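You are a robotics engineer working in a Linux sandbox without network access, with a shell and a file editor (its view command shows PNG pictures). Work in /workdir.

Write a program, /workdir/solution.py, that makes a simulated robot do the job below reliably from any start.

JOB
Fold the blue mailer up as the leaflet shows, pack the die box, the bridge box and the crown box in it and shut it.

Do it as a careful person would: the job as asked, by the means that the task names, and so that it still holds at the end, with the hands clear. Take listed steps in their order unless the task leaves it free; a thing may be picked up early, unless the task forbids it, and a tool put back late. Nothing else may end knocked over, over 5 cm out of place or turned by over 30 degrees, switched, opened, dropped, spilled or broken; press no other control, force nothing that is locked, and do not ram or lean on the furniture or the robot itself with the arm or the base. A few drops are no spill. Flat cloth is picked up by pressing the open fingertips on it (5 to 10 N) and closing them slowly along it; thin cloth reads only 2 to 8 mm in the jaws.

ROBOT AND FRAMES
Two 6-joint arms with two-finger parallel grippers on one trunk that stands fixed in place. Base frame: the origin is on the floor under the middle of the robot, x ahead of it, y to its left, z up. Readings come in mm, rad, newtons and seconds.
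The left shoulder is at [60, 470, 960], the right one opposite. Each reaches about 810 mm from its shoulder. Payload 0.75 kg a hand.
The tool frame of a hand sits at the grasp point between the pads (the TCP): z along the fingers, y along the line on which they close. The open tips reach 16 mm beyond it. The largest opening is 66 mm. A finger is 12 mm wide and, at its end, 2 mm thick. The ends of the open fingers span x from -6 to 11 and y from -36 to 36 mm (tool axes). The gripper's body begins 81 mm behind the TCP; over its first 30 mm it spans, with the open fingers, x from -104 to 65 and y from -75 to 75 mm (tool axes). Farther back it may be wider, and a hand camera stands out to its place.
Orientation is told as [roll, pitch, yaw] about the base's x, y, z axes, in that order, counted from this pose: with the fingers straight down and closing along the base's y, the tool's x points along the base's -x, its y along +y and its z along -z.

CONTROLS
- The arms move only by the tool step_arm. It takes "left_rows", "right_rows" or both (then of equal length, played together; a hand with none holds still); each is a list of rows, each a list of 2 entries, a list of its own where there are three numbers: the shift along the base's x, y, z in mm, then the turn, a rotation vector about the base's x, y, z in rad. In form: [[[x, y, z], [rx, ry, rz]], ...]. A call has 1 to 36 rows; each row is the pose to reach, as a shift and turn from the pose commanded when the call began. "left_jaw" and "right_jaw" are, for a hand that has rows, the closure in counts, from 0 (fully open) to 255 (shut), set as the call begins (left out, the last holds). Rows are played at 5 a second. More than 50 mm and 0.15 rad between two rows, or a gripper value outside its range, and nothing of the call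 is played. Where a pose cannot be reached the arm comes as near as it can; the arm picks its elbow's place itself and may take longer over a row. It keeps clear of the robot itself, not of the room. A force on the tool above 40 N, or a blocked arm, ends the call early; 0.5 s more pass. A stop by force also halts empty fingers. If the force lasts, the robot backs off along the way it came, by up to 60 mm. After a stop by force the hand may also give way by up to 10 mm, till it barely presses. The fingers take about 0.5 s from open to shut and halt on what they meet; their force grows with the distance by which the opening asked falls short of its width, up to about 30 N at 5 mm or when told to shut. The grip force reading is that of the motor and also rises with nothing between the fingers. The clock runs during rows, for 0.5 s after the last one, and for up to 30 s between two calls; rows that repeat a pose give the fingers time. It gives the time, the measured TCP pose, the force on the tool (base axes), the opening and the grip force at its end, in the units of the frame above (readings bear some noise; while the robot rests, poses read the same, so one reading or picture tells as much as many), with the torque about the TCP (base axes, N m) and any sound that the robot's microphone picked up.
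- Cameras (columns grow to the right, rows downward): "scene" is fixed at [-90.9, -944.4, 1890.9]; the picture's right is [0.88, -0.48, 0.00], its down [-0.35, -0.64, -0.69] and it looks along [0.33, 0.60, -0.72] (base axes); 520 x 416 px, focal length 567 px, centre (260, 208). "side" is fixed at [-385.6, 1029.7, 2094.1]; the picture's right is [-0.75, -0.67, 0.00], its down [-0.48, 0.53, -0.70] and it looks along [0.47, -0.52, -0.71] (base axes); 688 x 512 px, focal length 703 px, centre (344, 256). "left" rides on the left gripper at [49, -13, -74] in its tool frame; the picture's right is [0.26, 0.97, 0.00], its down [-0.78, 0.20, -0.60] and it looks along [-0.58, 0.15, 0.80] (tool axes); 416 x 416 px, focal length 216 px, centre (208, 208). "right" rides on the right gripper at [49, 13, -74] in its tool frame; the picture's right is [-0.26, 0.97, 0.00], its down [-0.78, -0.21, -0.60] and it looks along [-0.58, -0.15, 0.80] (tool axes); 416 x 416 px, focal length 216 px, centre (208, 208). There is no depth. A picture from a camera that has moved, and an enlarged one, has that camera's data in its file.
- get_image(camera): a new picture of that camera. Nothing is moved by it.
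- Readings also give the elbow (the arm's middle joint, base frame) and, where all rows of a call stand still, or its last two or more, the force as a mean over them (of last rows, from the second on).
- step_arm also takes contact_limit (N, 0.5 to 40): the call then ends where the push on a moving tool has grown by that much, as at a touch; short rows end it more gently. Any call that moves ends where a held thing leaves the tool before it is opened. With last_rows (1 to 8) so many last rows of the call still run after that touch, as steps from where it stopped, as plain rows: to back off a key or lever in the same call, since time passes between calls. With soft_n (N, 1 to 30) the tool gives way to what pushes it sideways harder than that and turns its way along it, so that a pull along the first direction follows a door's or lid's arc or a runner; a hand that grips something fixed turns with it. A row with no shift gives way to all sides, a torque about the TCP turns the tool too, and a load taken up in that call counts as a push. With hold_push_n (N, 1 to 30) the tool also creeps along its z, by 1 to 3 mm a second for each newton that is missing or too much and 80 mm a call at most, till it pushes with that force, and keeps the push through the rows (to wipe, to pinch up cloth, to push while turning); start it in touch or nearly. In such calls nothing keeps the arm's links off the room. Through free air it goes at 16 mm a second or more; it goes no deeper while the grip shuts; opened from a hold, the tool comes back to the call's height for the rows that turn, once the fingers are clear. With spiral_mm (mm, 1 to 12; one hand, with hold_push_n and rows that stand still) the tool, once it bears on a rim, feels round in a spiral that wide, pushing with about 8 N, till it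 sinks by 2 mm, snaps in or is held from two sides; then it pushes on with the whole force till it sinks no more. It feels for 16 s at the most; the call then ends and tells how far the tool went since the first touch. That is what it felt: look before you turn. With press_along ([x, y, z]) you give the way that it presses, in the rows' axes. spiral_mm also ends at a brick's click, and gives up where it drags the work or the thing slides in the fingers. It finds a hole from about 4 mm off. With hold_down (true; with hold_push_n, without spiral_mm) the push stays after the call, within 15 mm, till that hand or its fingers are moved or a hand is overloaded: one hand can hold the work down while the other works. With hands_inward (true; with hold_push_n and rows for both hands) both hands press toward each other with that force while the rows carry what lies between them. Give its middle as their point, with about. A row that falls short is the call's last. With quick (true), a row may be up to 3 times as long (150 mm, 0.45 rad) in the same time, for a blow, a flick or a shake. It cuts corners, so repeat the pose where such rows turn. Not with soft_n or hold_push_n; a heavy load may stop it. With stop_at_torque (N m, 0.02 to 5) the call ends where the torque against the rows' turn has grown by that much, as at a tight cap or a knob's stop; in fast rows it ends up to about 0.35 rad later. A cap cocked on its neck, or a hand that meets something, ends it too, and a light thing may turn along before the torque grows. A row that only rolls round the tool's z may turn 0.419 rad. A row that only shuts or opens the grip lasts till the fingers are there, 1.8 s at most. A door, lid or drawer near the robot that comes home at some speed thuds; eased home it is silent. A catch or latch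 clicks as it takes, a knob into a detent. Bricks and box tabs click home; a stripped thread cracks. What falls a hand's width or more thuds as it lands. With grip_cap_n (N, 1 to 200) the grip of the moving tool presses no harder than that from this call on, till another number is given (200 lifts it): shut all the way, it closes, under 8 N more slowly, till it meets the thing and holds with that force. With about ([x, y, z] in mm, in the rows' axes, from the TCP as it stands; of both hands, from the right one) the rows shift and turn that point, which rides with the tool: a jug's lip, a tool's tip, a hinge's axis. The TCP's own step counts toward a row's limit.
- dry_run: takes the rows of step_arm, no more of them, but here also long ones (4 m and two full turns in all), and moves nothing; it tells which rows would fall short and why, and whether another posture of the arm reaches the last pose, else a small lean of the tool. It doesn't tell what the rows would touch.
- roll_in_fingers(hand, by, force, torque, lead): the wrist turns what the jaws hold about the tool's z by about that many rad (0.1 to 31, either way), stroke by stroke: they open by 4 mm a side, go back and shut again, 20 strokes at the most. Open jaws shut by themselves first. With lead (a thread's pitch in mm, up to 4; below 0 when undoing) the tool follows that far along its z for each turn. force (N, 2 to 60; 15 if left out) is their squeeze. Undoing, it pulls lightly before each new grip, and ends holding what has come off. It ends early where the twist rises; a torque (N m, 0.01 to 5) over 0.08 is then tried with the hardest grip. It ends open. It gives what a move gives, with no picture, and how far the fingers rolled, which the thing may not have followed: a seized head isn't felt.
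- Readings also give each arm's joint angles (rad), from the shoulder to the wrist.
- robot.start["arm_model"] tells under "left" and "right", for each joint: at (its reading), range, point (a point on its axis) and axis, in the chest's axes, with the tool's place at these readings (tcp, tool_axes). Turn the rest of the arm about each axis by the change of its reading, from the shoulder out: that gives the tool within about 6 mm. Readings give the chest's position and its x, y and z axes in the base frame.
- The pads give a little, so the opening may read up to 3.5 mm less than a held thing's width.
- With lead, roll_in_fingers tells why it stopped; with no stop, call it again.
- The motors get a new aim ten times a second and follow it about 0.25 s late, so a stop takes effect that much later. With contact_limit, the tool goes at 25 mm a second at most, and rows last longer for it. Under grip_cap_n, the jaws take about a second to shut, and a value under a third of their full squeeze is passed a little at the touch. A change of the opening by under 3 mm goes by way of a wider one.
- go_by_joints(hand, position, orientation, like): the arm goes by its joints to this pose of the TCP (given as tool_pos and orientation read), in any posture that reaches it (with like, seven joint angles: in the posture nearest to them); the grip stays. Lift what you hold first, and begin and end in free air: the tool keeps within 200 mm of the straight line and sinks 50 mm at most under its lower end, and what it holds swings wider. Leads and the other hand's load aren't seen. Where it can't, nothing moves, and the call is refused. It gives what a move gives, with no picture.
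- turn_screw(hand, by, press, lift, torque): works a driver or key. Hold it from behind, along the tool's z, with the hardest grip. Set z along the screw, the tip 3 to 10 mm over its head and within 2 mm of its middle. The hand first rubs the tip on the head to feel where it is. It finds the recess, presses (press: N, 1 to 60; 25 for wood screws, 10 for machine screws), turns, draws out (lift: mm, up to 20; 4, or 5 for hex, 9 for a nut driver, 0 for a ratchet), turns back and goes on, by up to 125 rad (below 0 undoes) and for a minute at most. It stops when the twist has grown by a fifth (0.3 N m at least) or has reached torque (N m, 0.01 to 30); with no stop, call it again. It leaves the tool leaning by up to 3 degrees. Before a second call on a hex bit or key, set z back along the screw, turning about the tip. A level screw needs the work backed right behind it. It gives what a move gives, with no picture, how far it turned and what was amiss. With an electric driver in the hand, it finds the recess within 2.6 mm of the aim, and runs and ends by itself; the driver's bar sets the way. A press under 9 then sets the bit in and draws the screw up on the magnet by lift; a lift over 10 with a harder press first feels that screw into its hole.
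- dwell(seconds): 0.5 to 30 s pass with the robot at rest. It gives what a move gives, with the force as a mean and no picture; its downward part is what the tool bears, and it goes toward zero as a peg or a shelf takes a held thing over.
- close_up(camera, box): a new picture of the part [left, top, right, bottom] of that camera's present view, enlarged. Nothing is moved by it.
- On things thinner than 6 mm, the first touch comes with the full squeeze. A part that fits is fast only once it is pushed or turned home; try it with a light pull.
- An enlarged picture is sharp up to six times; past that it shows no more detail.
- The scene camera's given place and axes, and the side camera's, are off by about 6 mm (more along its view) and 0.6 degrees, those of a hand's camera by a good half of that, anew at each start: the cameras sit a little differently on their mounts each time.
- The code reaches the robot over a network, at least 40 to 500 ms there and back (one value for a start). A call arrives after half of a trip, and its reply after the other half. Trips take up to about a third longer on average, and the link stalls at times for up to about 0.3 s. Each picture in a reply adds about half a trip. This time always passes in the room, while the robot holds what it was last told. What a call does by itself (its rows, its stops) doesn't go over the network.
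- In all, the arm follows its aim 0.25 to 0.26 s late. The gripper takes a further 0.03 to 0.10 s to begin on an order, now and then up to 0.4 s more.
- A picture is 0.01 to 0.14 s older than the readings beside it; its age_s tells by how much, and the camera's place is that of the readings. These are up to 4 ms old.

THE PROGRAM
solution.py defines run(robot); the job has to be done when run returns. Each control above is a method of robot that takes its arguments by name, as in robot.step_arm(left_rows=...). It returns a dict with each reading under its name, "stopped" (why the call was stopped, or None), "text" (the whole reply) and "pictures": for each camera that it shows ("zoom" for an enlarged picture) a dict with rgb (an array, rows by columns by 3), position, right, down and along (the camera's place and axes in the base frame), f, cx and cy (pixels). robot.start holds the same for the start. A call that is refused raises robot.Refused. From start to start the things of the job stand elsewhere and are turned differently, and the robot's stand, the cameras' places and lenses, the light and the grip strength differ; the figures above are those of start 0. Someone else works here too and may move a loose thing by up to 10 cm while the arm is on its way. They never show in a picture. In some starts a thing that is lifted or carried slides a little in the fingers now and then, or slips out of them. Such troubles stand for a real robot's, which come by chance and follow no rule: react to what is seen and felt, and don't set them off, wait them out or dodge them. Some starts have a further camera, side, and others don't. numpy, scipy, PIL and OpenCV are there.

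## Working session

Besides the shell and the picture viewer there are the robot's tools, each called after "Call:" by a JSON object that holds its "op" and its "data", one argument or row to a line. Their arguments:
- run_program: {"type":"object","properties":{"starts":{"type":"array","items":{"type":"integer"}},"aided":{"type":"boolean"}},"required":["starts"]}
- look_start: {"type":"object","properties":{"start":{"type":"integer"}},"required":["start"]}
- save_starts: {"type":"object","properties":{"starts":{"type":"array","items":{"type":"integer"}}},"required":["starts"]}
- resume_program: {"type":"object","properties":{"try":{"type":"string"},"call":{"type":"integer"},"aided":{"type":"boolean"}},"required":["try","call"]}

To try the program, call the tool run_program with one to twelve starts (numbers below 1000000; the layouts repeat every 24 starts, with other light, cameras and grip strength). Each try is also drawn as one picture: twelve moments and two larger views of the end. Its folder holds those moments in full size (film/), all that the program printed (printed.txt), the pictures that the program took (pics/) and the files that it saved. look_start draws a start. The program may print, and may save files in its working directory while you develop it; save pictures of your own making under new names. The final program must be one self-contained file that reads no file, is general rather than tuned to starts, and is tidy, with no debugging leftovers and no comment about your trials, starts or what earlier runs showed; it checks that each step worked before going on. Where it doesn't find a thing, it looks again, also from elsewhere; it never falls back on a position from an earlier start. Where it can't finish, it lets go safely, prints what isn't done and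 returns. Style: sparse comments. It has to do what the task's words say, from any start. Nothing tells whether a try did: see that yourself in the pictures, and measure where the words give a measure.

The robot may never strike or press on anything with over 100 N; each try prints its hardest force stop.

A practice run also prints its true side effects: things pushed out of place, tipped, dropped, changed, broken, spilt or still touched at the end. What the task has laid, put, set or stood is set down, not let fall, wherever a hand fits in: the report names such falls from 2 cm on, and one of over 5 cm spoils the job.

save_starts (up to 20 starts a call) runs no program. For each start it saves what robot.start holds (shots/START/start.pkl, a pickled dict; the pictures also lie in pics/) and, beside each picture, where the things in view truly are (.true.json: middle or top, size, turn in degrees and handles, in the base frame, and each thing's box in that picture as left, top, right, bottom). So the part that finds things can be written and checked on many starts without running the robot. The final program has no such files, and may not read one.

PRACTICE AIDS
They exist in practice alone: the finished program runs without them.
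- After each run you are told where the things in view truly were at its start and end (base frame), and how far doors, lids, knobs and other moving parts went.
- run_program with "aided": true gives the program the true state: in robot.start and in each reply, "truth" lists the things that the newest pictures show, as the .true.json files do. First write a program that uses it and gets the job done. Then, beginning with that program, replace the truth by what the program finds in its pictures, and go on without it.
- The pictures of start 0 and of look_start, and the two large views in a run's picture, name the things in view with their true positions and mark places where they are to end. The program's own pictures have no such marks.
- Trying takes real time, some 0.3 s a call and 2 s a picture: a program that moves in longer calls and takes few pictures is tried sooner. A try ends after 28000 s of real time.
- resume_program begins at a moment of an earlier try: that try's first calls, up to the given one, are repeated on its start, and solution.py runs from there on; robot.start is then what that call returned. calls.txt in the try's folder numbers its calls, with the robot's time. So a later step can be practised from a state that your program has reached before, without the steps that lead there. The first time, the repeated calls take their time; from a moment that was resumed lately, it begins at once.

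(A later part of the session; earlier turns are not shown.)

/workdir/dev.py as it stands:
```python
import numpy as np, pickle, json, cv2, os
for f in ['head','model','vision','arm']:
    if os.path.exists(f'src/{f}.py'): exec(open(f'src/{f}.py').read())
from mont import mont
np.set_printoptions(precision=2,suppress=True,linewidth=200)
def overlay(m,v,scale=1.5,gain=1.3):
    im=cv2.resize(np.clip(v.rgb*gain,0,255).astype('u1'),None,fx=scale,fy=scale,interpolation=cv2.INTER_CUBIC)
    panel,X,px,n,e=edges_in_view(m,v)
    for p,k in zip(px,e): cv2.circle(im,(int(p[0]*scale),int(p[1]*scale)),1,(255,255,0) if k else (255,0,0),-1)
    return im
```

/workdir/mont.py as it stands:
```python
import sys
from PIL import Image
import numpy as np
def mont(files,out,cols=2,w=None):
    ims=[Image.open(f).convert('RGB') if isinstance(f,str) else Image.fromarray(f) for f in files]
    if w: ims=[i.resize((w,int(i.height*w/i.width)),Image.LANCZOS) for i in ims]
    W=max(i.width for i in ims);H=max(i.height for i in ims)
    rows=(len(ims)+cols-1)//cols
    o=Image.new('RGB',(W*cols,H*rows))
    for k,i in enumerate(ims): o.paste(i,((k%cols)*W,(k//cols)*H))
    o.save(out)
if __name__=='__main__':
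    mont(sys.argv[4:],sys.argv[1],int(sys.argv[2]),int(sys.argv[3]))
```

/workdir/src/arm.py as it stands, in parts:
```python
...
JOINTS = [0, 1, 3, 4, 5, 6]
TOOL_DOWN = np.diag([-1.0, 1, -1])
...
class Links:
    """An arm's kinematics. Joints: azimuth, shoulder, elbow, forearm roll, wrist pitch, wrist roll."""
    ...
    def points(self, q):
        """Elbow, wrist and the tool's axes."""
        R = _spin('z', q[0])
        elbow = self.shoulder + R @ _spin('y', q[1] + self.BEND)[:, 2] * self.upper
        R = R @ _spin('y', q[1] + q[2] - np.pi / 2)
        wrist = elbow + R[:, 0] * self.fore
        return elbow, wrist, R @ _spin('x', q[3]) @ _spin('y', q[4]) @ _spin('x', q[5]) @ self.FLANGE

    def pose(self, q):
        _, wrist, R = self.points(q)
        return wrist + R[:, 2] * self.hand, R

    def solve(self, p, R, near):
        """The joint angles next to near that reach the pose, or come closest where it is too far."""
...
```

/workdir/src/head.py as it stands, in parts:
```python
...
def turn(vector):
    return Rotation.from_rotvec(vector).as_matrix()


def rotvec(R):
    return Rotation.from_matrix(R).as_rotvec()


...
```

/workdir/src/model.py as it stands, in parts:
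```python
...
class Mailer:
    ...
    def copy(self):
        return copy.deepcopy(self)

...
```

Call:
{"op": "run_program", "data": {
  "starts": [0,4,22]
}}

```text
start 0: the program ran to its end; ended at 208 s after 105 calls; force stops 0; side effects: none; picture: runs/015_start0/film.png
truly, at the start (base frame, mm): blue mailer middle [394.0, 269.0, 741.0], turned -79.0 degrees; die box middle [529.0, -16.0, 755.0], turned -60.0 degrees; blue mailer inside top [398.0, 269.0, 743.0], turned -79.0 degrees; bridge box middle [452.0, -51.0, 754.0], turned -66.0 degrees; crown box middle [379.0, -84.0, 754.0], turned -72.0 degrees; blue mailer left outer wall middle [371.0, 387.0, 741.0], turned to -0.0 degrees (shut 90.0, open 0.0); blue mailer left back ear middle [459.0, 393.0, 741.0], turned to 0.0 degrees (shut 90.0, open 0.0); blue mailer back wall middle [482.0, 286.0, 741.0], turned to -0.0 degrees (shut 90.0, open 0.0); blue mailer left wall top middle [364.0, 423.0, 741.0], turned to 0.0 degrees (shut 90.0, open 0.0); blue mailer left front ear middle [287.0, 360.0, 741.0], turned to -0.0 degrees (shut 90.0, open 0.0); blue mailer front wall middle [307.0, 252.0, 741.0], turned to 0.0 degrees (shut 90.0, open 0.0); blue mailer left inner wall middle [357.0, 457.0, 741.0], turned to 0.0 degrees (shut 90.0, open 0.0); blue mailer left lid wing middle [548.0, 401.0, 741.0], turned to 0.0 degrees (shut 90.0, open 0.0); blue mailer lid middle [567.0, 302.0, 741.0], turned to -0.0 degrees (shut 90.0, open 0.0); blue mailer right outer wall middle [417.0, 150.0, 741.0], turned to -0.0 degrees (shut 90.0, open 0.0); blue mailer right back ear middle [501.0, 177.0, 741.0], turned to 0.0 degrees (shut 90.0, open 0.0)
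truly, at the end (base frame, mm): blue mailer middle [394.0, 269.0, 741.0], turned -79.0 degrees; die box middle [529.0, -16.0, 755.0], turned -60.0 degrees; blue mailer inside top [398.0, 269.0, 743.0], turned -79.0 degrees; bridge box middle [452.0, -51.0, 754.0], turned -66.0 degrees; crown box middle [379.0, -84.0, 754.0], turned -72.0 degrees; dispatch board middle [456.0, -49.0, 742.0], turned -66.0 degrees; blue mailer front wall middle [307.0, 252.0, 741.0], turned to 0.0 degrees (shut 90.0, open 0.0); blue mailer left front ear middle [287.0, 360.0, 741.0], turned to -0.0 degrees (shut 90.0, open 0.0); blue mailer left outer wall middle [371.0, 387.0, 741.0], turned to -0.0 degrees (shut 90.0, open 0.0); blue mailer left wall top middle [364.0, 423.0, 741.0], turned to 0.0 degrees (shut 90.0, open 0.0); blue mailer right inner wall middle [431.0, 80.0, 741.0], turned to 0.0 degrees (shut 90.0, open 0.0); blue mailer right front ear middle [329.0, 144.0, 741.0], turned to -0.0 degrees (shut 90.0, open 0.0); blue mailer left inner wall middle [357.0, 457.0, 741.0], turned to 0.0 degrees (shut 90.0, open 0.0); blue mailer back wall middle [482.0, 286.0, 741.0], turned to -0.0 degrees (shut 90.0, open 0.0); blue mailer left back ear middle [459.0, 393.0, 741.0], turned to 0.0 degrees (shut 90.0, open 0.0); blue mailer right wall top middle [424.0, 115.0, 741.0], turned to 0.0 degrees (shut 90.0, open 0.0)
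truly, parts that move: blue mailer left outer wall turns from 90 (shut) to 0 (open) degrees: -0 at the start, -0 to -0 on the way, -0 at the end; blue mailer left back ear turns from 90 (shut) to 0 (open) degrees: 0 at the start, 0 to 0 on the way, 0 at the end; blue mailer back wall turns from 90 (shut) to 0 (open) degrees: -0 at the start, -0 to -0 on the way, -0 at the end; blue mailer left wall top turns from 90 (shut) to 0 (open) degrees: 0 at the start, 0 to 0 on the way, 0 at the end; blue mailer left front ear turns from 90 (shut) to 0 (open) degrees: -0 at the start, -0 to -0 on the way, -0 at the end; blue mailer front wall turns from 90 (shut) to 0 (open) degrees: 0 at the start, 0 to 0 on the way, 0 at the end; blue mailer left inner wall turns from 90 (shut) to 0 (open) degrees: 0 at the start, 0 to 0 on the way, 0 at the end; blue mailer left lid wing turns from 90 (shut) to 0 (open) degrees: 0 at the start, 0 to 0 on the way, 0 at the end
left [-0.391  0.157  1.926  0.     1.058 -0.042] [0.386, 0.164, 0.0, 1.922, 0.0, 1.066, 0.047] 1.4 None
right [0.391 0.157 1.926 0.    1.058 0.042] [0.389, 0.162, 0.0, 1.927, -0.002, 1.059, 0.042] 3.2 None
left [-0.395  0.224  2.254 -1.304  0.512  1.961] [0.398, 0.229, 0.0, 2.251, 1.297, 0.51, -1.948] 70.9 None
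right [ 0.971  0.647  1.494  0.661  0.29  -0.82 ] [0.972, 0.656, 0.0, 1.513, 0.658, 0.297, -0.813] 72.6 None
left [-0.644 -0.194  2.487  0.085  0.504 -0.188] [0.637, -0.178, 0.0, 2.487, -0.082, 0.506, 0.178] 140.8 None
right [ 0.717  0.678  1.244  0.053  0.698 -0.1  ] [0.714, 0.689, 0.0, 1.26, 0.065, 0.702, -0.117] 142.3 None

start 4: the program ran to its end; ended at 226 s after 105 calls; force stops 0; side effects: none; picture: runs/015_start4/film.png
truly, at the start (base frame, mm): blue mailer middle [378.0, 133.0, 741.0], turned -71.0 degrees; die box middle [531.0, -130.0, 755.0], turned -53.0 degrees; blue mailer inside top [382.0, 134.0, 743.0], turned -71.0 degrees; bridge box middle [458.0, -174.0, 754.0], turned -59.0 degrees; crown box middle [390.0, -216.0, 754.0], turned -65.0 degrees; dispatch board middle [463.0, -171.0, 742.0], turned -59.0 degrees; blue mailer front wall middle [295.0, 104.0, 741.0], turned to 0.0 degrees (shut 90.0, open 0.0); blue mailer right inner wall middle [442.0, -48.0, 741.0], turned to 0.0 degrees (shut 90.0, open 0.0); blue mailer left front ear middle [259.0, 208.0, 741.0], turned to -0.0 degrees (shut 90.0, open 0.0); blue mailer left outer wall middle [338.0, 247.0, 741.0], turned to -0.0 degrees (shut 90.0, open 0.0); blue mailer right wall top middle [430.0, -15.0, 741.0], turned to 0.0 degrees (shut 90.0, open 0.0); blue mailer left wall top middle [327.0, 281.0, 741.0], turned to 0.0 degrees (shut 90.0, open 0.0); blue mailer right front ear middle [332.0, 0.0, 741.0], turned to -0.0 degrees (shut 90.0, open 0.0); blue mailer back wall middle [463.0, 162.0, 741.0], turned to -0.0 degrees (shut 90.0, open 0.0); blue mailer left back ear middle [425.0, 266.0, 741.0], turned to 0.0 degrees (shut 90.0, open 0.0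); blue mailer right outer wall middle [418.0, 19.0, 741.0], turned to -0.0 degrees (shut 90.0, open 0.0)
truly, at the end (base frame, mm): blue mailer middle [378.0, 133.0, 741.0], turned -71.0 degrees; die box middle [531.0, -130.0, 755.0], turned -53.0 degrees; blue mailer inside top [382.0, 134.0, 743.0], turned -71.0 degrees; bridge box middle [458.0, -174.0, 754.0], turned -59.0 degrees; crown box middle [390.0, -216.0, 754.0], turned -65.0 degrees; blue mailer right inner wall middle [442.0, -48.0, 741.0], turned to 0.0 degrees (shut 90.0, open 0.0); blue mailer left inner wall middle [315.0, 314.0, 741.0], turned to 0.0 degrees (shut 90.0, open 0.0); blue mailer left wall top middle [327.0, 281.0, 741.0], turned to 0.0 degrees (shut 90.0, open 0.0); blue mailer right wall top middle [430.0, -15.0, 741.0], turned to 0.0 degrees (shut 90.0, open 0.0); blue mailer left outer wall middle [338.0, 247.0, 741.0], turned to -0.0 degrees (shut 90.0, open 0.0); dispatch board middle [463.0, -171.0, 742.0], turned -59.0 degrees; blue mailer right back ear middle [497.0, 58.0, 741.0], turned to 0.0 degrees (shut 90.0, open 0.0); blue mailer right outer wall middle [418.0, 19.0, 741.0], turned to -0.0 degrees (shut 90.0, open 0.0); blue mailer left front ear middle [259.0, 208.0, 741.0], turned to -0.0 degrees (shut 90.0, open 0.0); blue mailer left back ear middle [425.0, 266.0, 741.0], turned to 0.0 degrees (shut 90.0, open 0.0); blue mailer right lid wing middle [578.0, 96.0, 741.0], turned to 0.0 degrees (shut 90.0, open 0.0)
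truly, parts that move: blue mailer front wall turns from 90 (shut) to 0 (open) degrees: 0 at the start, 0 to 0 on the way, 0 at the end; blue mailer right inner wall turns from 90 (shut) to 0 (open) degrees: 0 at the start, 0 to 0 on the way, 0 at the end; blue mailer left front ear turns from 90 (shut) to 0 (open) degrees: -0 at the start, -0 to -0 on the way, -0 at the end; blue mailer left outer wall turns from 90 (shut) to 0 (open) degrees: -0 at the start, -0 to -0 on the way, -0 at the end; blue mailer right wall top turns from 90 (shut) to 0 (open) degrees: 0 at the start, 0 to 0 on the way, 0 at the end; blue mailer left wall top turns from 90 (shut) to 0 (open) degrees: 0 at the start, 0 to 0 on the way, 0 at the end; blue mailer right front ear turns from 90 (shut) to 0 (open) degrees: -0 at the start, -0 to -0 on the way, -0 at the end; blue mailer back wall turns from 90 (shut) to 0 (open) degrees: -0 at the start, -0 to -0 on the way, -0 at the end
left [-0.391  0.157  1.926  0.     1.058 -0.042] [0.396, 0.18, 0.0, 1.923, -0.002, 1.063, 0.051] 1.6 None
right [0.391 0.157 1.926 0.    1.058 0.042] [0.396, 0.168, 0.0, 1.92, -0.002, 1.066, 0.051] 3.1 None
left [-0.395  0.224  2.254 -1.304  0.512  1.961] [0.396, 0.23, 0.0, 2.251, 1.3, 0.513, -1.958] 76.8 None
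right [ 0.971  0.647  1.494  0.661  0.29  -0.82 ] [0.97, 0.658, 0.0, 1.51, 0.653, 0.3, -0.812] 78.7 None
left [-0.644 -0.194  2.487  0.085  0.504 -0.188] [0.639, -0.176, 0.0, 2.484, -0.082, 0.508, 0.182] 152.8 None
right [ 0.717  0.678  1.244  0.053  0.698 -0.1  ] [0.717, 0.688, 0.0, 1.264, 0.054, 0.698, -0.105] 154.5 None

start 22: the program ran to its end; ended at 234 s after 105 calls; force stops 0; side effects: none; picture: runs/015_start22/film.png
truly, at the start (base frame, mm): blue mailer middle [374.0, 163.0, 741.0], turned -80.0 degrees; die box middle [587.0, -188.0, 755.0], turned -87.0 degrees; blue mailer inside top [378.0, 164.0, 743.0], turned -80.0 degrees; bridge box middle [502.0, -183.0, 754.0], turned -94.0 degrees; crown box middle [422.0, -178.0, 754.0], turned -100.0 degrees; blue mailer front wall middle [286.0, 148.0, 741.0], turned to 0.0 degrees (shut 90.0, open 0.0); blue mailer right front ear middle [306.0, 40.0, 741.0], turned to -0.0 degrees (shut 90.0, open 0.0); blue mailer right outer wall middle [395.0, 44.0, 741.0], turned to -0.0 degrees (shut 90.0, open 0.0); blue mailer right wall top middle [401.0, 9.0, 741.0], turned to 0.0 degrees (shut 90.0, open 0.0); blue mailer back wall middle [461.0, 179.0, 741.0], turned to 0.0 degrees (shut 90.0, open 0.0); blue mailer left front ear middle [268.0, 256.0, 741.0], turned to -0.0 degrees (shut 90.0, open 0.0); blue mailer right back ear middle [479.0, 70.0, 741.0], turned to 0.0 degrees (shut 90.0, open 0.0); blue mailer left outer wall middle [353.0, 282.0, 741.0], turned to -0.0 degrees (shut 90.0, open 0.0); blue mailer right inner wall middle [407.0, -26.0, 741.0], turned to 0.0 degrees (shut 90.0, open 0.0); blue mailer left wall top middle [346.0, 318.0, 741.0], turned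 to 0.0 degrees (shut 90.0, open 0.0); blue mailer left back ear middle [441.0, 287.0, 741.0], turned to 0.0 degrees (shut 90.0, open 0.0)
truly, at the end (base frame, mm): blue mailer middle [374.0, 163.0, 741.0], turned -80.0 degrees; die box middle [587.0, -188.0, 755.0], turned -87.0 degrees; blue mailer inside top [378.0, 164.0, 743.0], turned -80.0 degrees; bridge box middle [502.0, -183.0, 754.0], turned -94.0 degrees; crown box middle [422.0, -178.0, 754.0], turned -100.0 degrees; blue mailer left front ear middle [268.0, 256.0, 741.0], turned to -0.0 degrees (shut 90.0, open 0.0); blue mailer left wall top middle [346.0, 318.0, 741.0], turned to 0.0 degrees (shut 90.0, open 0.0); blue mailer left outer wall middle [353.0, 282.0, 741.0], turned to -0.0 degrees (shut 90.0, open 0.0); blue mailer left inner wall middle [340.0, 353.0, 741.0], turned to 0.0 degrees (shut 90.0, open 0.0); dispatch board middle [507.0, -183.0, 742.0], turned -93.0 degrees; blue mailer right inner wall middle [407.0, -26.0, 741.0], turned to 0.0 degrees (shut 90.0, open 0.0); blue mailer right wall top middle [401.0, 9.0, 741.0], turned to 0.0 degrees (shut 90.0, open 0.0); blue mailer right back ear middle [479.0, 70.0, 741.0], turned to 0.0 degrees (shut 90.0, open 0.0); blue mailer left back ear middle [441.0, 287.0, 741.0], turned to 0.0 degrees (shut 90.0, open 0.0); blue mailer right outer wall middle [395.0, 44.0, 741.0], turned to -0.0 degrees (shut 90.0, open 0.0); blue mailer front wall middle [286.0, 148.0, 741.0], turned to 0.0 degrees (shut 90.0, open 0.0)
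truly, parts that move: blue mailer front wall turns from 90 (shut) to 0 (open) degrees: 0 at the start, 0 to 0 on the way, 0 at the end; blue mailer right front ear turns from 90 (shut) to 0 (open) degrees: -0 at the start, -0 to -0 on the way, -0 at the end; blue mailer right outer wall turns from 90 (shut) to 0 (open) degrees: -0 at the start, -0 to -0 on the way, -0 at the end; blue mailer right wall top turns from 90 (shut) to 0 (open) degrees: 0 at the start, 0 to 0 on the way, 0 at the end; blue mailer back wall turns from 90 (shut) to 0 (open) degrees: 0 at the start, 0 to 0 on the way, 0 at the end; blue mailer left front ear turns from 90 (shut) to 0 (open) degrees: -0 at the start, -0 to -0 on the way, -0 at the end; blue mailer right back ear turns from 90 (shut) to 0 (open) degrees: 0 at the start, 0 to 0 on the way, 0 at the end; blue mailer left outer wall turns from 90 (shut) to 0 (open) degrees: -0 at the start, -0 to -0 on the way, -0 at the end
left [-0.391  0.157  1.926  0.     1.058 -0.042] [0.398, 0.183, 0.0, 1.923, -0.002, 1.061, 0.047] 1.8 None
right [0.391 0.157 1.926 0.    1.058 0.042] [0.393, 0.168, 0.0, 1.918, 0.002, 1.068, 0.04] 3.5 None
left [-0.395  0.224  2.254 -1.304  0.512  1.961] [0.396, 0.23, 0.0, 2.251, 1.297, 0.515, -1.95] 79.5 None
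right [ 0.971  0.647  1.494  0.661  0.29  -0.82 ] [0.969, 0.656, 0.0, 1.511, 0.66, 0.297, -0.815] 81.5 None
left [-0.644 -0.194  2.487  0.085  0.504 -0.188] [0.639, -0.176, 0.0, 2.485, -0.08, 0.51, 0.182] 158.1 None
right [ 0.717  0.678  1.244  0.053  0.698 -0.1  ] [0.716, 0.689, 0.0, 1.258, 0.063, 0.703, -0.115] 159.8 None
```

```bash
cd /workdir && cat > t6.py <<'E'
exec(open('dev.py').read())
def jac(L,q):
    p,R=L.pose(q); J=np.zeros((6,6))
    for j in range(6):
        d=q.copy(); d[j]+=1e-5; p1,R1=L.pose(d); J[:,j]=np.r_[(p1-p)/1000,rotvec(R1@R.T)]/1e-5
    return J
import PIL.Image, PIL.ImageDraw
ims=[]
for s in(0,4,22):
  log=pickle.load(open(f'runs/015_start{s}/lag.pkl','rb'))
  for h,sg in(('left',1),('right',-1)):
    L=Links([60,sg*470,960]); D=[]
    for q,n,r in log:
        qr=np.array(r[h+'_joint angles'])[JOINTS]*([-1,1,1,-1,1,-1] if sg>0 else 1)
        tau=jac(L,qr).T@np.r_[r[h+'_ft_force'],r[h+'_ft_torque']]
        p=L.pose(qr)[0]
        D.append((q[h],qr,tau,n,p-r[h+'_tool_pos']))
    qc,qr,tau,n,e=map(np.array,zip(*D))
    dq=np.diff(qr,axis=0,prepend=qr[:1]); lag=(qc-qr)*1000
    print(s,h,'fk err',e.mean(0),e.std(0))
    for k in range(3):
        sl=slice(34*k+1,34*k+34); out=''
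        for j in range(6):
            ok=(n[sl]>0)&(np.abs(dq[sl,j])>0.004); A=np.column_stack([np.ones(ok.sum()),np.sign(dq[sl,j][ok])])
            x=np.linalg.lstsq(A,lag[sl,j][ok],rcond=None)[0]; res=lag[sl,j][ok]-A@x
            c=np.polyfit(lag[sl,j],tau[sl,j],1)
            out+=f' | g{x[0]:5.1f} b{x[1]:4.1f} r{res.std():3.1f} k{-c[0]*1000:4.0f} z{-c[1]/c[0]:5.1f}'
        print(out)
    if s==0 and h=='left':
        for i in range(1,14): print(n[i],(dq[i]*1000).round(),lag[i].round(),tau[i])
E
python t6.py
```

```text
0 left fk err [ 0.31 -0.15 -0.05] [0.26 0.27 0.29]
 | g -0.2 b 5.6 r1.3 k  39 z  0.2 | g-16.0 b 9.2 r1.8 k  75 z-10.3 | g -8.1 b 6.7 r4.1 k 255 z -6.8 | g -1.0 b 3.1 r2.4 k   9 z -0.5 | g -1.2 b 2.3 r2.4 k  -3 z-29.5 | g -0.4 b 5.7 r3.4 k  13 z -1.0
 | g  0.6 b 5.3 r1.6 k  31 z  4.6 | g-15.3 b 9.2 r1.7 k 120 z-11.3 | g -6.5 b 7.7 r1.8 k 216 z -5.1 | g -7.2 b 0.9 r4.2 k  15 z -3.8 | g  2.3 b 2.1 r2.6 k  52 z -0.9 | g  3.2 b 2.8 r5.1 k   6 z  5.4
 | g  0.1 b 5.2 r2.5 k  50 z -0.3 | g -9.9 b 5.8 r2.0 k  65 z -8.1 | g -7.3 b 7.2 r1.9 k 285 z -6.8 | g -0.8 b 3.3 r5.4 k  -2 z-11.3 | g -2.7 b 2.9 r2.8 k  67 z -4.6 | g  0.3 b 4.8 r6.3 k   5 z  3.6
4 [  0.  12.   0.  30. -20.   3.] [ -4.  -8. -11.   6.  -2.  -4.] [ 0.06  0.39  2.6  -0.03  1.64  0.01]
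6 [ -7.   0.   0. -30. -15.  -1.] [ -4. -13.  -5.  -4.  -1.  -4.] [ 0.43  0.05 -0.56  0.26 -0.27  0.02]
10 [ 13.   0.   4. -12.   3.  29.] [  8. -14.   1.  -6.  -2.  12.] [-0.37 -0.48 -1.37 -0.31 -0.73 -0.13]
4 [-42.   0.   0. -58.  47.  30.] [ -5. -19.  -4.  -0.   1.   1.] [ 0.08  0.56 -1.3   0.01 -1.2  -0.05]
6 [  0.   5.  12. 110. -66.   0.] [ 3. -8.  2.  6. -5. -7.] [-0.05 -1.33 -1.63 -0.06 -0.35  0.  ]
10 [  7. -28.   2.  -2. 100. -86.] [  6. -25.  -3.  -3.  -2.  -4.] [-0.5   0.7  -0.8  -0.03 -0.97  0.14]
4 [  57.    2.    0. -125.  -20.  110.] [ 7. -5. -6. -8. -1.  4.] [-0.02 -0.78  0.03 -0.01  0.51 -0.06]
6 [   0.   -3.   16.   22.  -56. -117.] [  1. -27.   2.  -2.  -5.   1.] [ 0.43 -0.33 -3.35  0.12 -1.92  0.06]
10 [-68.  21. -30. 109.  49.  16.] [ -4.  -8. -13.   1.   2.   8.] [ 0.22  0.14  1.28 -0.09  0.84 -0.14]
4 [ 51.   0.   2. -74. -42.  39.] [  4. -25. -13.  -4.  -6.   4.] [-0.38  1.47  1.45 -0.15  0.38 -0.05]
-1 [ 0. -2. -2. -1.  0.  0.] [  4. -23. -11.  -3.  -6.   4.] [-0.37  1.32  1.08 -0.13  0.19 -0.05]
6 [ -5.   2.   9.  15.  11. -20.] [-7. -8. -1.  5. -2. -8.] [ 0.39 -1.19 -1.98  0.21 -0.7   0.06]
10 [ 1.  0.  5. 33.  7. 27.] [  7. -10.  -3.   4.   3.   9.] [-0.19 -0.96 -1.74 -0.29 -0.68 -0.17]
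0 right fk err [ 0.23  0.17 -0.26] [0.31 0.31 0.39]
 | g -0.0 b 5.3 r1.9 k  36 z  1.2 | g-16.5 b 9.4 r2.2 k  80 z-12.0 | g -6.4 b 8.0 r2.6 k 199 z -7.0 | g  0.8 b 3.0 r2.7 k   3 z -1.4 | g -1.2 b 1.9 r3.2 k  68 z -3.6 | g  0.3 b 5.9 r4.2 k  13 z  0.7
 | g  0.4 b 4.9 r1.3 k  52 z  0.2 | g-24.9 b14.0 r1.2 k 137 z-20.4 | g -7.4 b 8.6 r2.4 k 180 z -7.3 | g  1.0 b 1.0 r8.3 k  11 z  2.0 | g -3.4 b 3.1 r3.3 k  11 z -9.0 | g -0.8 b 1.5 r7.7 k  -2 z -5.7
 | g -0.4 b 4.6 r1.1 k  55 z -0.1 | g-25.4 b14.4 r1.4 k  69 z-16.3 | g -8.7 b 6.3 r2.6 k 324 z -7.8 | g  2.9 b 1.9 r2.7 k  -0 z-643.9 | g -4.3 b 3.2 r4.0 k  95 z -2.3 | g -1.4 b 5.7 r3.0 k  15 z -2.3
4 left fk err [ 0.32 -0.15 -0.02] [0.29 0.25 0.29]
 | g  0.0 b 4.8 r2.0 k  45 z -1.4 | g-16.1 b 8.5 r2.2 k  63 z -9.4 | g -6.2 b 7.1 r1.8 k 277 z -5.7 | g -0.9 b 2.2 r2.8 k  30 z -1.7 | g -3.0 b 1.6 r2.7 k  72 z -1.1 | g -0.8 b 6.5 r4.1 k  14 z  0.7
 | g  0.6 b 5.8 r2.1 k  40 z  3.5 | g-14.6 b 8.5 r2.0 k 115 z-11.7 | g -6.7 b 8.1 r2.6 k 211 z -5.5 | g -4.5 b 1.6 r4.6 k   9 z -4.1 | g  2.1 b 2.4 r2.9 k  17 z -6.6 | g  2.1 b 4.5 r6.1 k   8 z  0.9
 | g -0.9 b 5.1 r2.5 k  58 z -0.4 | g -9.6 b 5.1 r2.3 k  58 z -8.8 | g -6.7 b 7.4 r2.1 k 273 z -6.6 | g  1.9 b 1.3 r6.1 k   6 z  2.8 | g -4.2 b 1.8 r3.2 k  17 z-15.8 | g -2.8 b 3.7 r7.9 k   6 z -4.4
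4 right fk err [ 0.29  0.13 -0.22] [0.3  0.28 0.41]
 | g -0.0 b 6.5 r1.5 k  46 z  0.1 | g-16.5 b 8.8 r2.6 k  79 z-12.7 | g -5.9 b 6.9 r2.5 k 241 z -6.2 | g  0.0 b 2.2 r2.3 k  11 z  0.1 | g -1.5 b 1.6 r3.2 k  91 z -1.8 | g  0.7 b 4.6 r4.1 k  11 z  0.9
 | g  0.6 b 6.0 r1.6 k  57 z  0.1 | g-25.3 b14.0 r1.8 k 134 z-19.3 | g -6.3 b 6.8 r3.5 k 212 z -5.3 | g  6.0 b-4.2 r8.7 k   4 z -9.1 | g -4.9 b 3.3 r3.8 k   6 z -3.1 | g -2.3 b-1.6 r9.4 k   0 z-71.3
 | g  0.2 b 5.2 r1.5 k  48 z -0.7 | g-24.7 b12.9 r1.7 k  35 z -3.9 | g -9.6 b 6.5 r3.6 k 321 z -8.5 | g  0.1 b 2.7 r3.8 k   0 z-15.3 | g -3.9 b 1.9 r3.8 k 101 z -1.3 | g  1.0 b 5.3 r5.0 k   9 z -0.3
22 left fk err [ 0.32 -0.15 -0.06] [0.27 0.27 0.31]
 | g -0.2 b 5.5 r1.7 k  51 z  1.1 | g-15.8 b 9.4 r1.6 k  65 z -9.8 | g -6.8 b 6.3 r1.8 k 258 z -5.8 | g  0.3 b 3.2 r2.7 k  23 z  0.0 | g -1.9 b 2.5 r2.9 k  42 z  0.4 | g -1.6 b 5.2 r4.2 k  11 z -1.9
 | g  0.1 b 6.2 r1.6 k  41 z  1.0 | g-15.3 b 9.5 r1.4 k 120 z-12.4 | g -5.8 b 6.7 r1.8 k 202 z -5.2 | g -5.0 b 0.8 r5.8 k  16 z -3.5 | g  1.3 b 2.1 r2.9 k   3 z-39.1 | g  1.3 b 2.3 r6.2 k   6 z  3.7
 | g -0.1 b 6.8 r2.8 k  47 z -1.7 | g -9.5 b 6.3 r1.4 k  51 z -6.9 | g -6.7 b 7.2 r1.7 k 275 z -6.3 | g  2.3 b 3.2 r5.0 k   8 z  0.2 | g -3.0 b 2.9 r2.6 k  56 z -5.9 | g -3.5 b 3.5 r6.7 k   3 z -4.3
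22 right fk err [ 0.24  0.19 -0.22] [0.33 0.3  0.35]
 | g -0.2 b 5.9 r1.4 k  45 z -0.6 | g-16.1 b 9.8 r1.9 k  76 z-10.6 | g -6.6 b 6.5 r2.0 k 245 z -6.3 | g -0.2 b 2.7 r2.4 k   2 z -8.8 | g -1.8 b 2.6 r2.4 k  41 z -2.7 | g -0.0 b 5.4 r4.0 k  10 z  0.5
 | g  0.9 b 4.9 r1.1 k  65 z  0.4 | g-24.8 b14.5 r1.2 k 142 z-19.8 | g -7.4 b 6.9 r3.5 k 190 z -7.4 | g  1.9 b-3.2 r10.1 k   6 z -3.0 | g -3.6 b 3.4 r3.5 k  19 z -6.6 | g  0.7 b-1.0 r8.9 k  -1 z 21.9
 | g  0.2 b 5.0 r1.4 k  71 z  1.5 | g-25.6 b14.8 r1.6 k  65 z-14.7 | g -9.7 b 7.9 r3.0 k 269 z -9.0 | g  1.0 b 1.6 r4.2 k   9 z  5.2 | g -3.7 b 3.3 r3.7 k -53 z -4.2 | g  0.1 b 4.2 r4.5 k   9 z  0.1
```

```bash
cd /workdir && cat > t7.py <<'E'
exec(open('dev.py').read())
from scipy.optimize import least_squares
# sag model
A=[];y=[]
rows={1:[],2:[],4:[]}
for s in(0,4,22):
  log=pickle.load(open(f'runs/015_start{s}/lag.pkl','rb'))
  for h,sg in(('left',1),('right',-1)):
    L=Links([60,sg*470,960]); prev=None
    for q,n,r in log:
        qr=np.array(r[h+'_joint angles'])[JOINTS]*([-1,1,1,-1,1,-1] if sg>0 else 1)
        if n>0:
            e,w,R=L.points(qr); d=np.array([np.cos(qr[0]),np.sin(qr[0]),0]); re,rw,rt=(e-L.shoulder)@d,(w-L.shoulder)@d,R[:,2]@d
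            for j in(1,2):
                if abs(qr[j]-prev[j])>0.004: rows[j].append([re,rw-re,rt,np.sign(qr[j]-prev[j]),(q[h][j]-qr[j])*1000])
        prev=qr
for j in(1,2):
    D=np.array(rows[j])
    def f(x):
        g=D[:,0]*x[0]*(j==1)+D[:,1]*x[1]+D[:,2]*x[2]
        return -g+D[:,3]*(x[3]+x[4]*g)-D[:,4]
    r=least_squares(f,[.03,.03,1,1,.5]); print(j,r.x.round(4).tolist(),r.fun.std())
# finger geometry
def true_cam(L,q,x,M):
    p,R=L.pose(q+x[:6]); return p+R@(M[0]+x[6:9]),R@turn(x[9:12])@M[1]
data=[]
for s in(16,4,22):
    st,out=pickle.load(open(f'cal{s}.pkl','rb')); _,log=pickle.load(open(f'runs/013_start{s}/cal.pkl','rb'))
    arms={}
    for h,sg in(('left',1),('right',-1)):
        L=Links([60,sg*470,960]); D=[]
        for _,r,cmd,p0,Ra,p1,Rb,cov,a,b in [o for o in out if o[0]==h and o[8]>0.5*o[9] and o[8]>120]:
            p,R=np.array(r[h+'_tool_pos']),Rotation.from_euler('xyz',r[h+'_orientation']).as_matrix()@TOOL_DOWN
            q=L.solve(p,R,None); qq=np.array(r[h+'_joint angles'])[JOINTS]*([-1,1,1,-1,1,-1] if sg>0 else 1)
            if np.abs(q-qq).max()>0.03: print('branch',s,h,q,qq); q=qq
            D.append((q,((p0-p)@R,R.T@Ra),p1,Rb,np.linalg.cholesky(np.linalg.inv(cov+np.diag([.4]*3+[.0015]*3)**2)).T))
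        arms[h]=(L,D)
    c=np.array([t for t in st['truth'] if t['name']=='blue mailer'][0]['centre'])
    def f(x):
        res=[x[:24]/np.tile([.03]*6+[3]*3+[.005]*3,2),x[24:]/[.5,.5,.005]]; W=turn([0,0,x[26]])
        for k,h in enumerate(arms):
            L,D=arms[h]
            for q,M,p1,Rb,S in D:
                p,R=true_cam(L,q,x[12*k:12*k+12],M); res.append(S@np.r_[c+W@(p1-c)+[x[24],x[25],0]-p,rotvec(W@Rb@R.T)])
        return np.concatenate(res)
    r=least_squares(f,np.zeros(27),x_scale=np.r_[np.tile([.03]*6+[3]*3+[.005]*3,2),1,1,.005],loss='soft_l1'); cov=np.linalg.inv(r.jac.T@r.jac)
    print(s,r.fun[27:].std(),r.x[24:])
    for k,h in enumerate(arms):
        x=r.x[12*k:12*k+12]; print('  ',h,np.degrees(x[:6]),x[6:9],np.degrees(x[9:]),np.sqrt(np.diag(cov))[12*k+6:12*k+9],np.degrees(np.sqrt(np.diag(cov))[12*k+9:12*k+12]))
        M=arms[h][1][0][1]; im=np.array([p['rgb'] for hh,r_,c_,p in log if hh==h]).max(0)
        data.append((s,h,x,M,im,cov[12*k+6:12*k+12,12*k+6:12*k+12]))
pickle.dump(data,open('fing.pkl','wb'))
E
python t7.py
```

```text
1 [0.0564, 0.0386, 2.8427, 0.4831, 0.5465] 1.891620929577085
2 [0.03, 0.0273, 1.9851, 7.5072, -0.0592] 2.815440935012402
16 0.5908537707698202 [-1.83  2.2   0.01]
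   left [ 0.3  -0.15  0.41  0.77  1.23  2.02] [-0.19  0.18  0.2 ] [-0.11  0.15  0.04] [0.29 0.35 0.42] [0.05 0.06 0.29]
   right [ 0.57 -0.03 -0.16  0.09 -0.45 -2.55] [-6.24 -1.61  7.52] [ 0.14  0.21 -0.03] [0.24 0.3  0.45] [0.05 0.05 0.29]
4 0.5690743602522457 [ 4.19 -6.3  -0.01]
   left [ 0.35 -0.27  0.2  -3.66 -2.59 -6.45] [-1.97 -0.74  4.4 ] [ 0.44  0.17 -0.04] [0.26 0.33 0.38] [0.04 0.05 0.29]
   right [ 0.15  0.4  -0.2  -3.34  1.55  1.82] [ 0.53  0.54 -0.45] [ 0.35 -0.05  0.03] [0.25 0.32 0.43] [0.05 0.05 0.29]
22 0.7541767672941866 [ 0.21 -1.32 -0.  ]
   left [-0.4  -0.22  0.22  0.3  -0.76 -6.32] [-5.01 -1.48  2.94] [-0.29  0.04 -0.03] [0.27 0.33 0.41] [0.05 0.05 0.29]
   right [-0.19 -0.01  0.33 -0.7   0.07  0.09] [-2.13  4.44  1.88] [ 0.16  0.27 -0.02] [0.26 0.31 0.45] [0.05 0.06 0.28]
```

```bash
cd /workdir && cat > t8.py <<'E'
exec(open('dev.py').read())
from scipy.optimize import least_squares
data=pickle.load(open('fing.pkl','rb'))
def pts(g,s):
    xa,xb,y,sb,sax,say,sby,th=g; t=np.linspace(0.15,.85,6)[:,None]; d=np.linspace(2,30,8)[:,None]
    A,B,C=np.array([xa,s*y,16]),np.array([xb,s*y,16]),np.array([xa,s*(y+th),16])
    P=np.vstack([B+t*(A-B),B+d*[-sb,s*sby,-1],C+d*[sax,s*say,-1]]); T=np.vstack([np.tile(A-B,(6,1)),np.tile([-sb,s*sby,-1],(8,1)),np.tile([sax,s*say,-1],(8,1))])
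    return P,T/np.linalg.norm(T,axis=1)[:,None]
def proj(P,M,x):
    c=(P-M[0]-x[:3])@(turn(x[3:])@M[1]); return 208+216.4*c[:,:2]/c[:,2:]
g=np.array([9,-3,33,.33,.33,.38,0,2.]); X=np.array([d[2][6:] for d in data])
from scipy.ndimage import map_coordinates
for it,reach in enumerate((9,6,4,3,2)):
    obs=[]
    for k,(s,h,x,M,im,cov) in enumerate(data):
        gr=im.astype(float).max(2)
        for sg in(1,-1):
            P,T=pts(g,sg); px=proj(P,M,X[k]); t=proj(P+T*.1,M,X[k])-px; n=t[:,::-1]*[1,-1]; n/=np.linalg.norm(n,axis=1)[:,None]
            n*=np.sign(((px-proj(np.array([[3,sg*36,0.]]),M,X[k]))*n).sum(1))[:,None]
            st=np.arange(-reach-1,reach+1.01,.25); line=px[:,None]+n[:,None]*st[:,None]
            val=map_coordinates(gr,[line[...,1]-.5,line[...,0]-.5],order=1); dv=val[:,8:]-val[:,:-8]
            w=np.maximum(dv-.7*dv.max(1,keepdims=True),0)+1e-9; off=(w*st[4:-4]).sum(1)/w.sum(1)
            obs.append((k,sg,px+n*off[:,None],n))
    def f(z):
        gg,XX=z[:8],z[8:].reshape(-1,6); res=[(gg[[6,7]]-[0,2])/[.03,.5]]
        for k,sg,p,n in obs: res.append(((proj(pts(gg,sg)[0],data[k][3],XX[k])-p)*n).sum(1)/.7)
        for k,d in enumerate(data): res.append(np.linalg.cholesky(np.linalg.inv(d[5])).T@(XX[k]-d[2][6:]))
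        return np.concatenate(res)
    r=least_squares(f,np.r_[g,X.ravel()],loss='soft_l1',x_scale='jac'); g,X=r.x[:8],r.x[8:].reshape(-1,6); print(g.round(3).tolist(),r.fun.std())
for k,d in enumerate(data): print(X[k][:3]-d[2][6:9],np.degrees(X[k][3:]-d[2][9:]))
ims=[]
for k in(0,1,5):
    im=cv2.resize(data[k][4],None,fx=3,fy=3)
    for sg in(1,-1):
        for p in proj(pts(g,sg)[0],data[k][3],X[k]): cv2.circle(im,(int(p[0]*3),int(p[1]*3)),2,(255,0,0),-1)
    ims.append(im[390:800,100:1150])
mont(ims,'pics/m1.png',1)
E
python t8.py
```

```text
[7.076, -1.22, 32.853, 0.33, 0.479, -0.715, 0.077, 2.592] 3.584571798595468
[8.223, -1.599, 32.843, 0.375, 0.406, -0.671, 0.105, 2.325] 2.407373830832144
[8.377, -1.632, 32.829, 0.374, 0.39, -0.609, 0.105, 1.786] 1.8258992466557862
[8.418, -1.647, 32.826, 0.37, 0.375, -0.631, 0.103, 1.766] 1.3392874010865088
[8.608, -1.563, 32.82, 0.371, 0.366, -0.633, 0.104, 1.784] 1.080279300274945
[-0.18 -0.31  0.07] [-0.01  0.01 -0.27]
[0.76 0.51 0.2 ] [ 0.01 -0.01  0.06]
[-0.9  -0.22 -0.07] [ 0.02  0.01 -0.61]
[ 0.63 -0.05  0.75] [ 0.02 -0.02 -0.46]
[-0.1   0.2  -1.05] [-0.    0.01  0.15]
[-0.06 -0.78 -0.14] [-0.02  0.    0.21]
```

View /workdir/pics/m1.png

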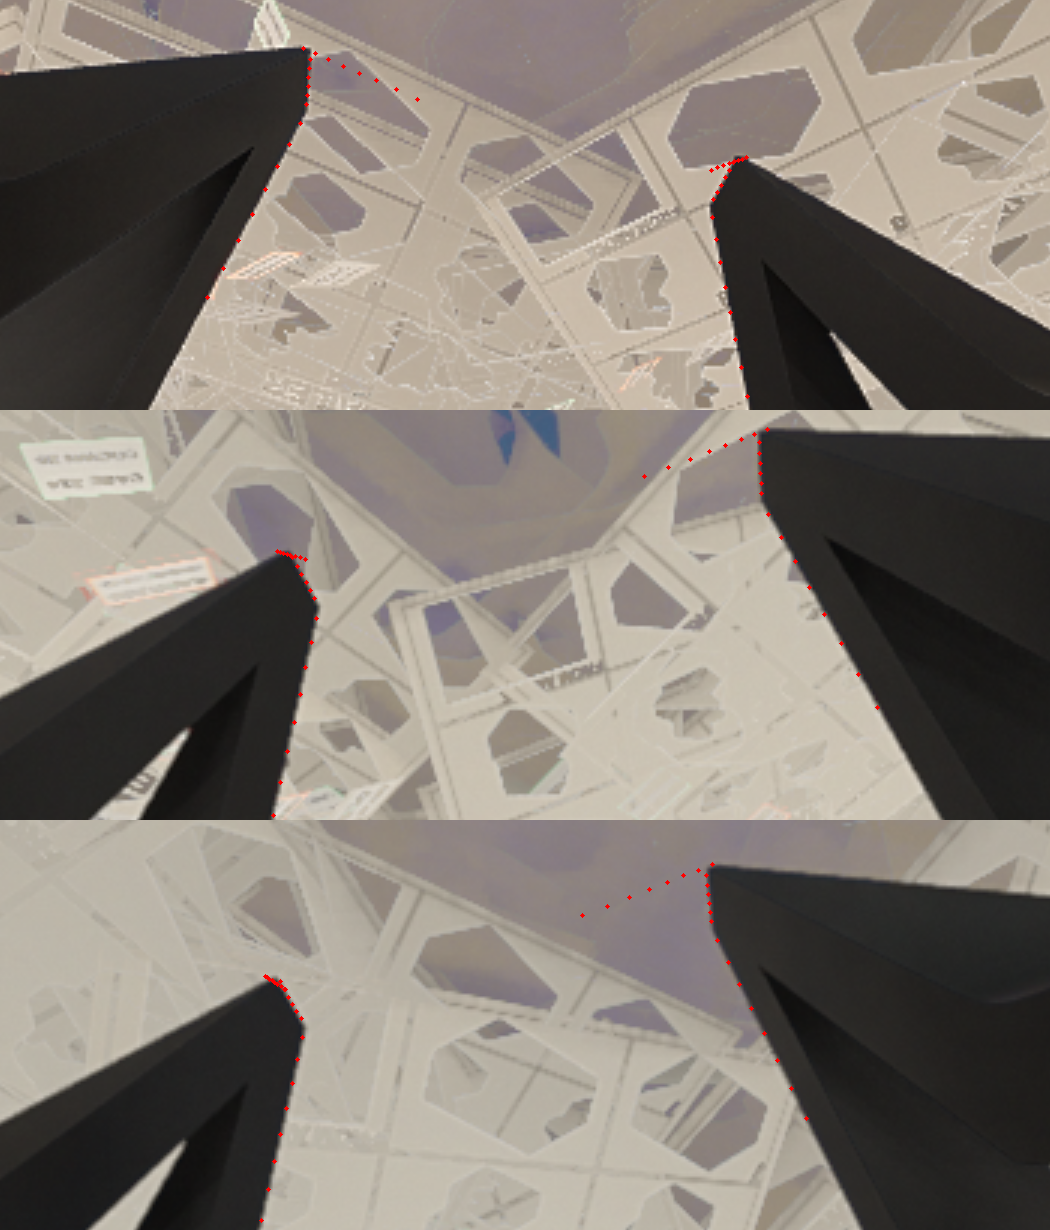

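```bash
cd /workdir && sed -i 's/^            st=np.arange(-reach-1/            n[14:]*=-np.sign(n[14:,1:]); n[:14]*=-sg*np.sign(n[:14,:1])\n            st=np.arange(-reach-1/' t8.py && sed -i 's/g=np.array(\[9,-3,33,.33,.33,.38,0,2.\])/g=np.array([8.6,-1.6,33,.37,.33,.38,0.1,2.])/; s/(gg\[\[6,7\]\]-\[0,2\])\/\[.03,.5\]/(gg[[6,7]]-[0.08,2])\/[.05,.5]/' t8.py && python t8.py
```

```text
[7.278, -1.629, 32.849, 0.325, 0.39, -0.331, 0.08, 2.856] 3.8691195260090643
[8.294, -1.647, 32.835, 0.351, 0.371, -0.271, 0.093, 0.906] 1.4092817427193616
[8.425, -1.712, 32.836, 0.373, 0.358, -0.236, 0.105, 0.107] 1.0046141956428756
[8.373, -1.663, 32.799, 0.377, 0.358, -0.224, 0.107, -0.002] 1.0703928890988819
[8.526, -1.639, 32.802, 0.371, 0.355, -0.217, 0.103, -0.254] 1.0616740608333342
[-0.41 -0.2  -0.15] [-0.    0.03 -0.16]
[0.59 0.69 0.31] [ 0.02 -0.01  0.27]
[-1.35 -1.   -0.38] [-0.01  0.01 -1.22]
[-0.11  0.76 -0.02] [0.03 0.02 0.17]
[ 0.24  0.68 -0.56] [ 0.02 -0.02  0.55]
[ 0.49 -1.69  0.64] [-0.04 -0.02 -0.51]
```

View /workdir/pics/m1.png

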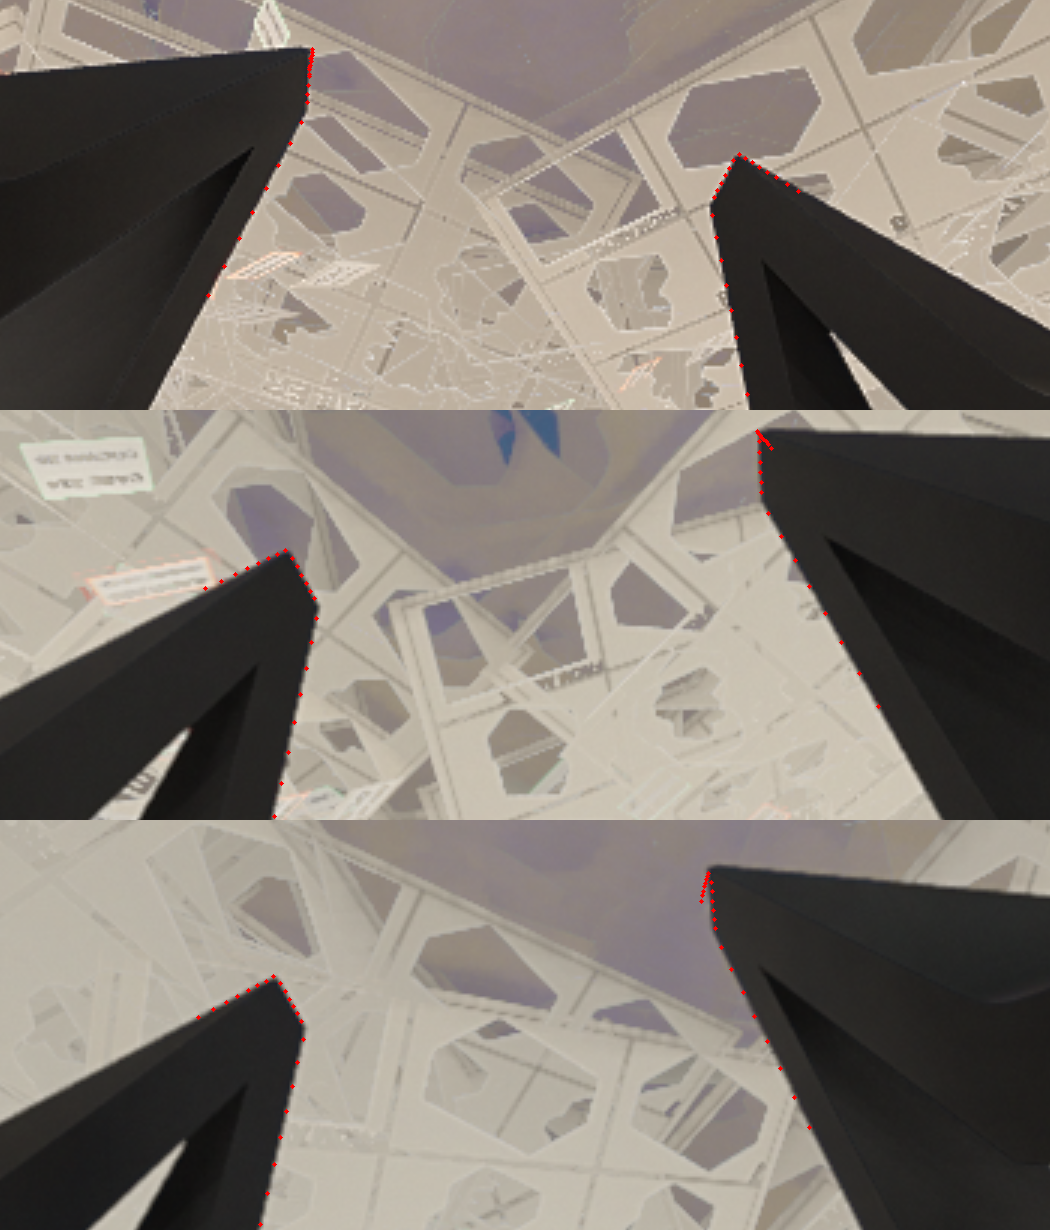

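```bash
cd /workdir && python - <<'E'
s=open('t8.py').read()
s=s.replace("for k,sg,p,n in obs: res.append(((proj(pts(gg,sg)[0],data[k][3],XX[k])-p)*n).sum(1)/.7)",
"""for k,sg,p,n in obs:
            P,T=pts(gg,sg); a=proj(P,data[k][3],XX[k]); t=proj(P+.1*T,data[k][3],XX[k])-a; t/=np.linalg.norm(t,axis=1)[:,None]
            res.append(((a-p)*t[:,::-1]*[1,-1]).sum(1)/.7)""")
open('t8.py','w').write(s)
E
python t8.py
```

```text
[6.643, -1.663, 32.854, 0.339, 0.386, -0.035, 0.087, 5.257] 3.8185759798837084
[8.031, -1.669, 32.845, 0.361, 0.196, 0.452, 0.099, 2.146] 0.6094339684436338
[8.045, -1.659, 32.845, 0.358, 0.2, 0.429, 0.097, 2.183] 0.5770908849399116
[8.047, -1.669, 32.848, 0.359, 0.198, 0.435, 0.098, 2.182] 0.578026291328149
[8.046, -1.667, 32.848, 0.359, 0.199, 0.434, 0.097, 2.18] 0.5779742782689096
[-0.3  -0.34 -0.03] [-0.    0.02 -0.35]
[0.56 0.7  0.03] [ 0.01 -0.01  0.25]
[-1.02 -0.42 -0.05] [ 0.02  0.01 -0.82]
[0.31 0.35 0.51] [ 0.02 -0.01 -0.11]
[-0.1   0.33 -1.12] [-0.    0.    0.27]
[-0.02 -0.62  0.06] [-0.02 -0.01  0.38]
```

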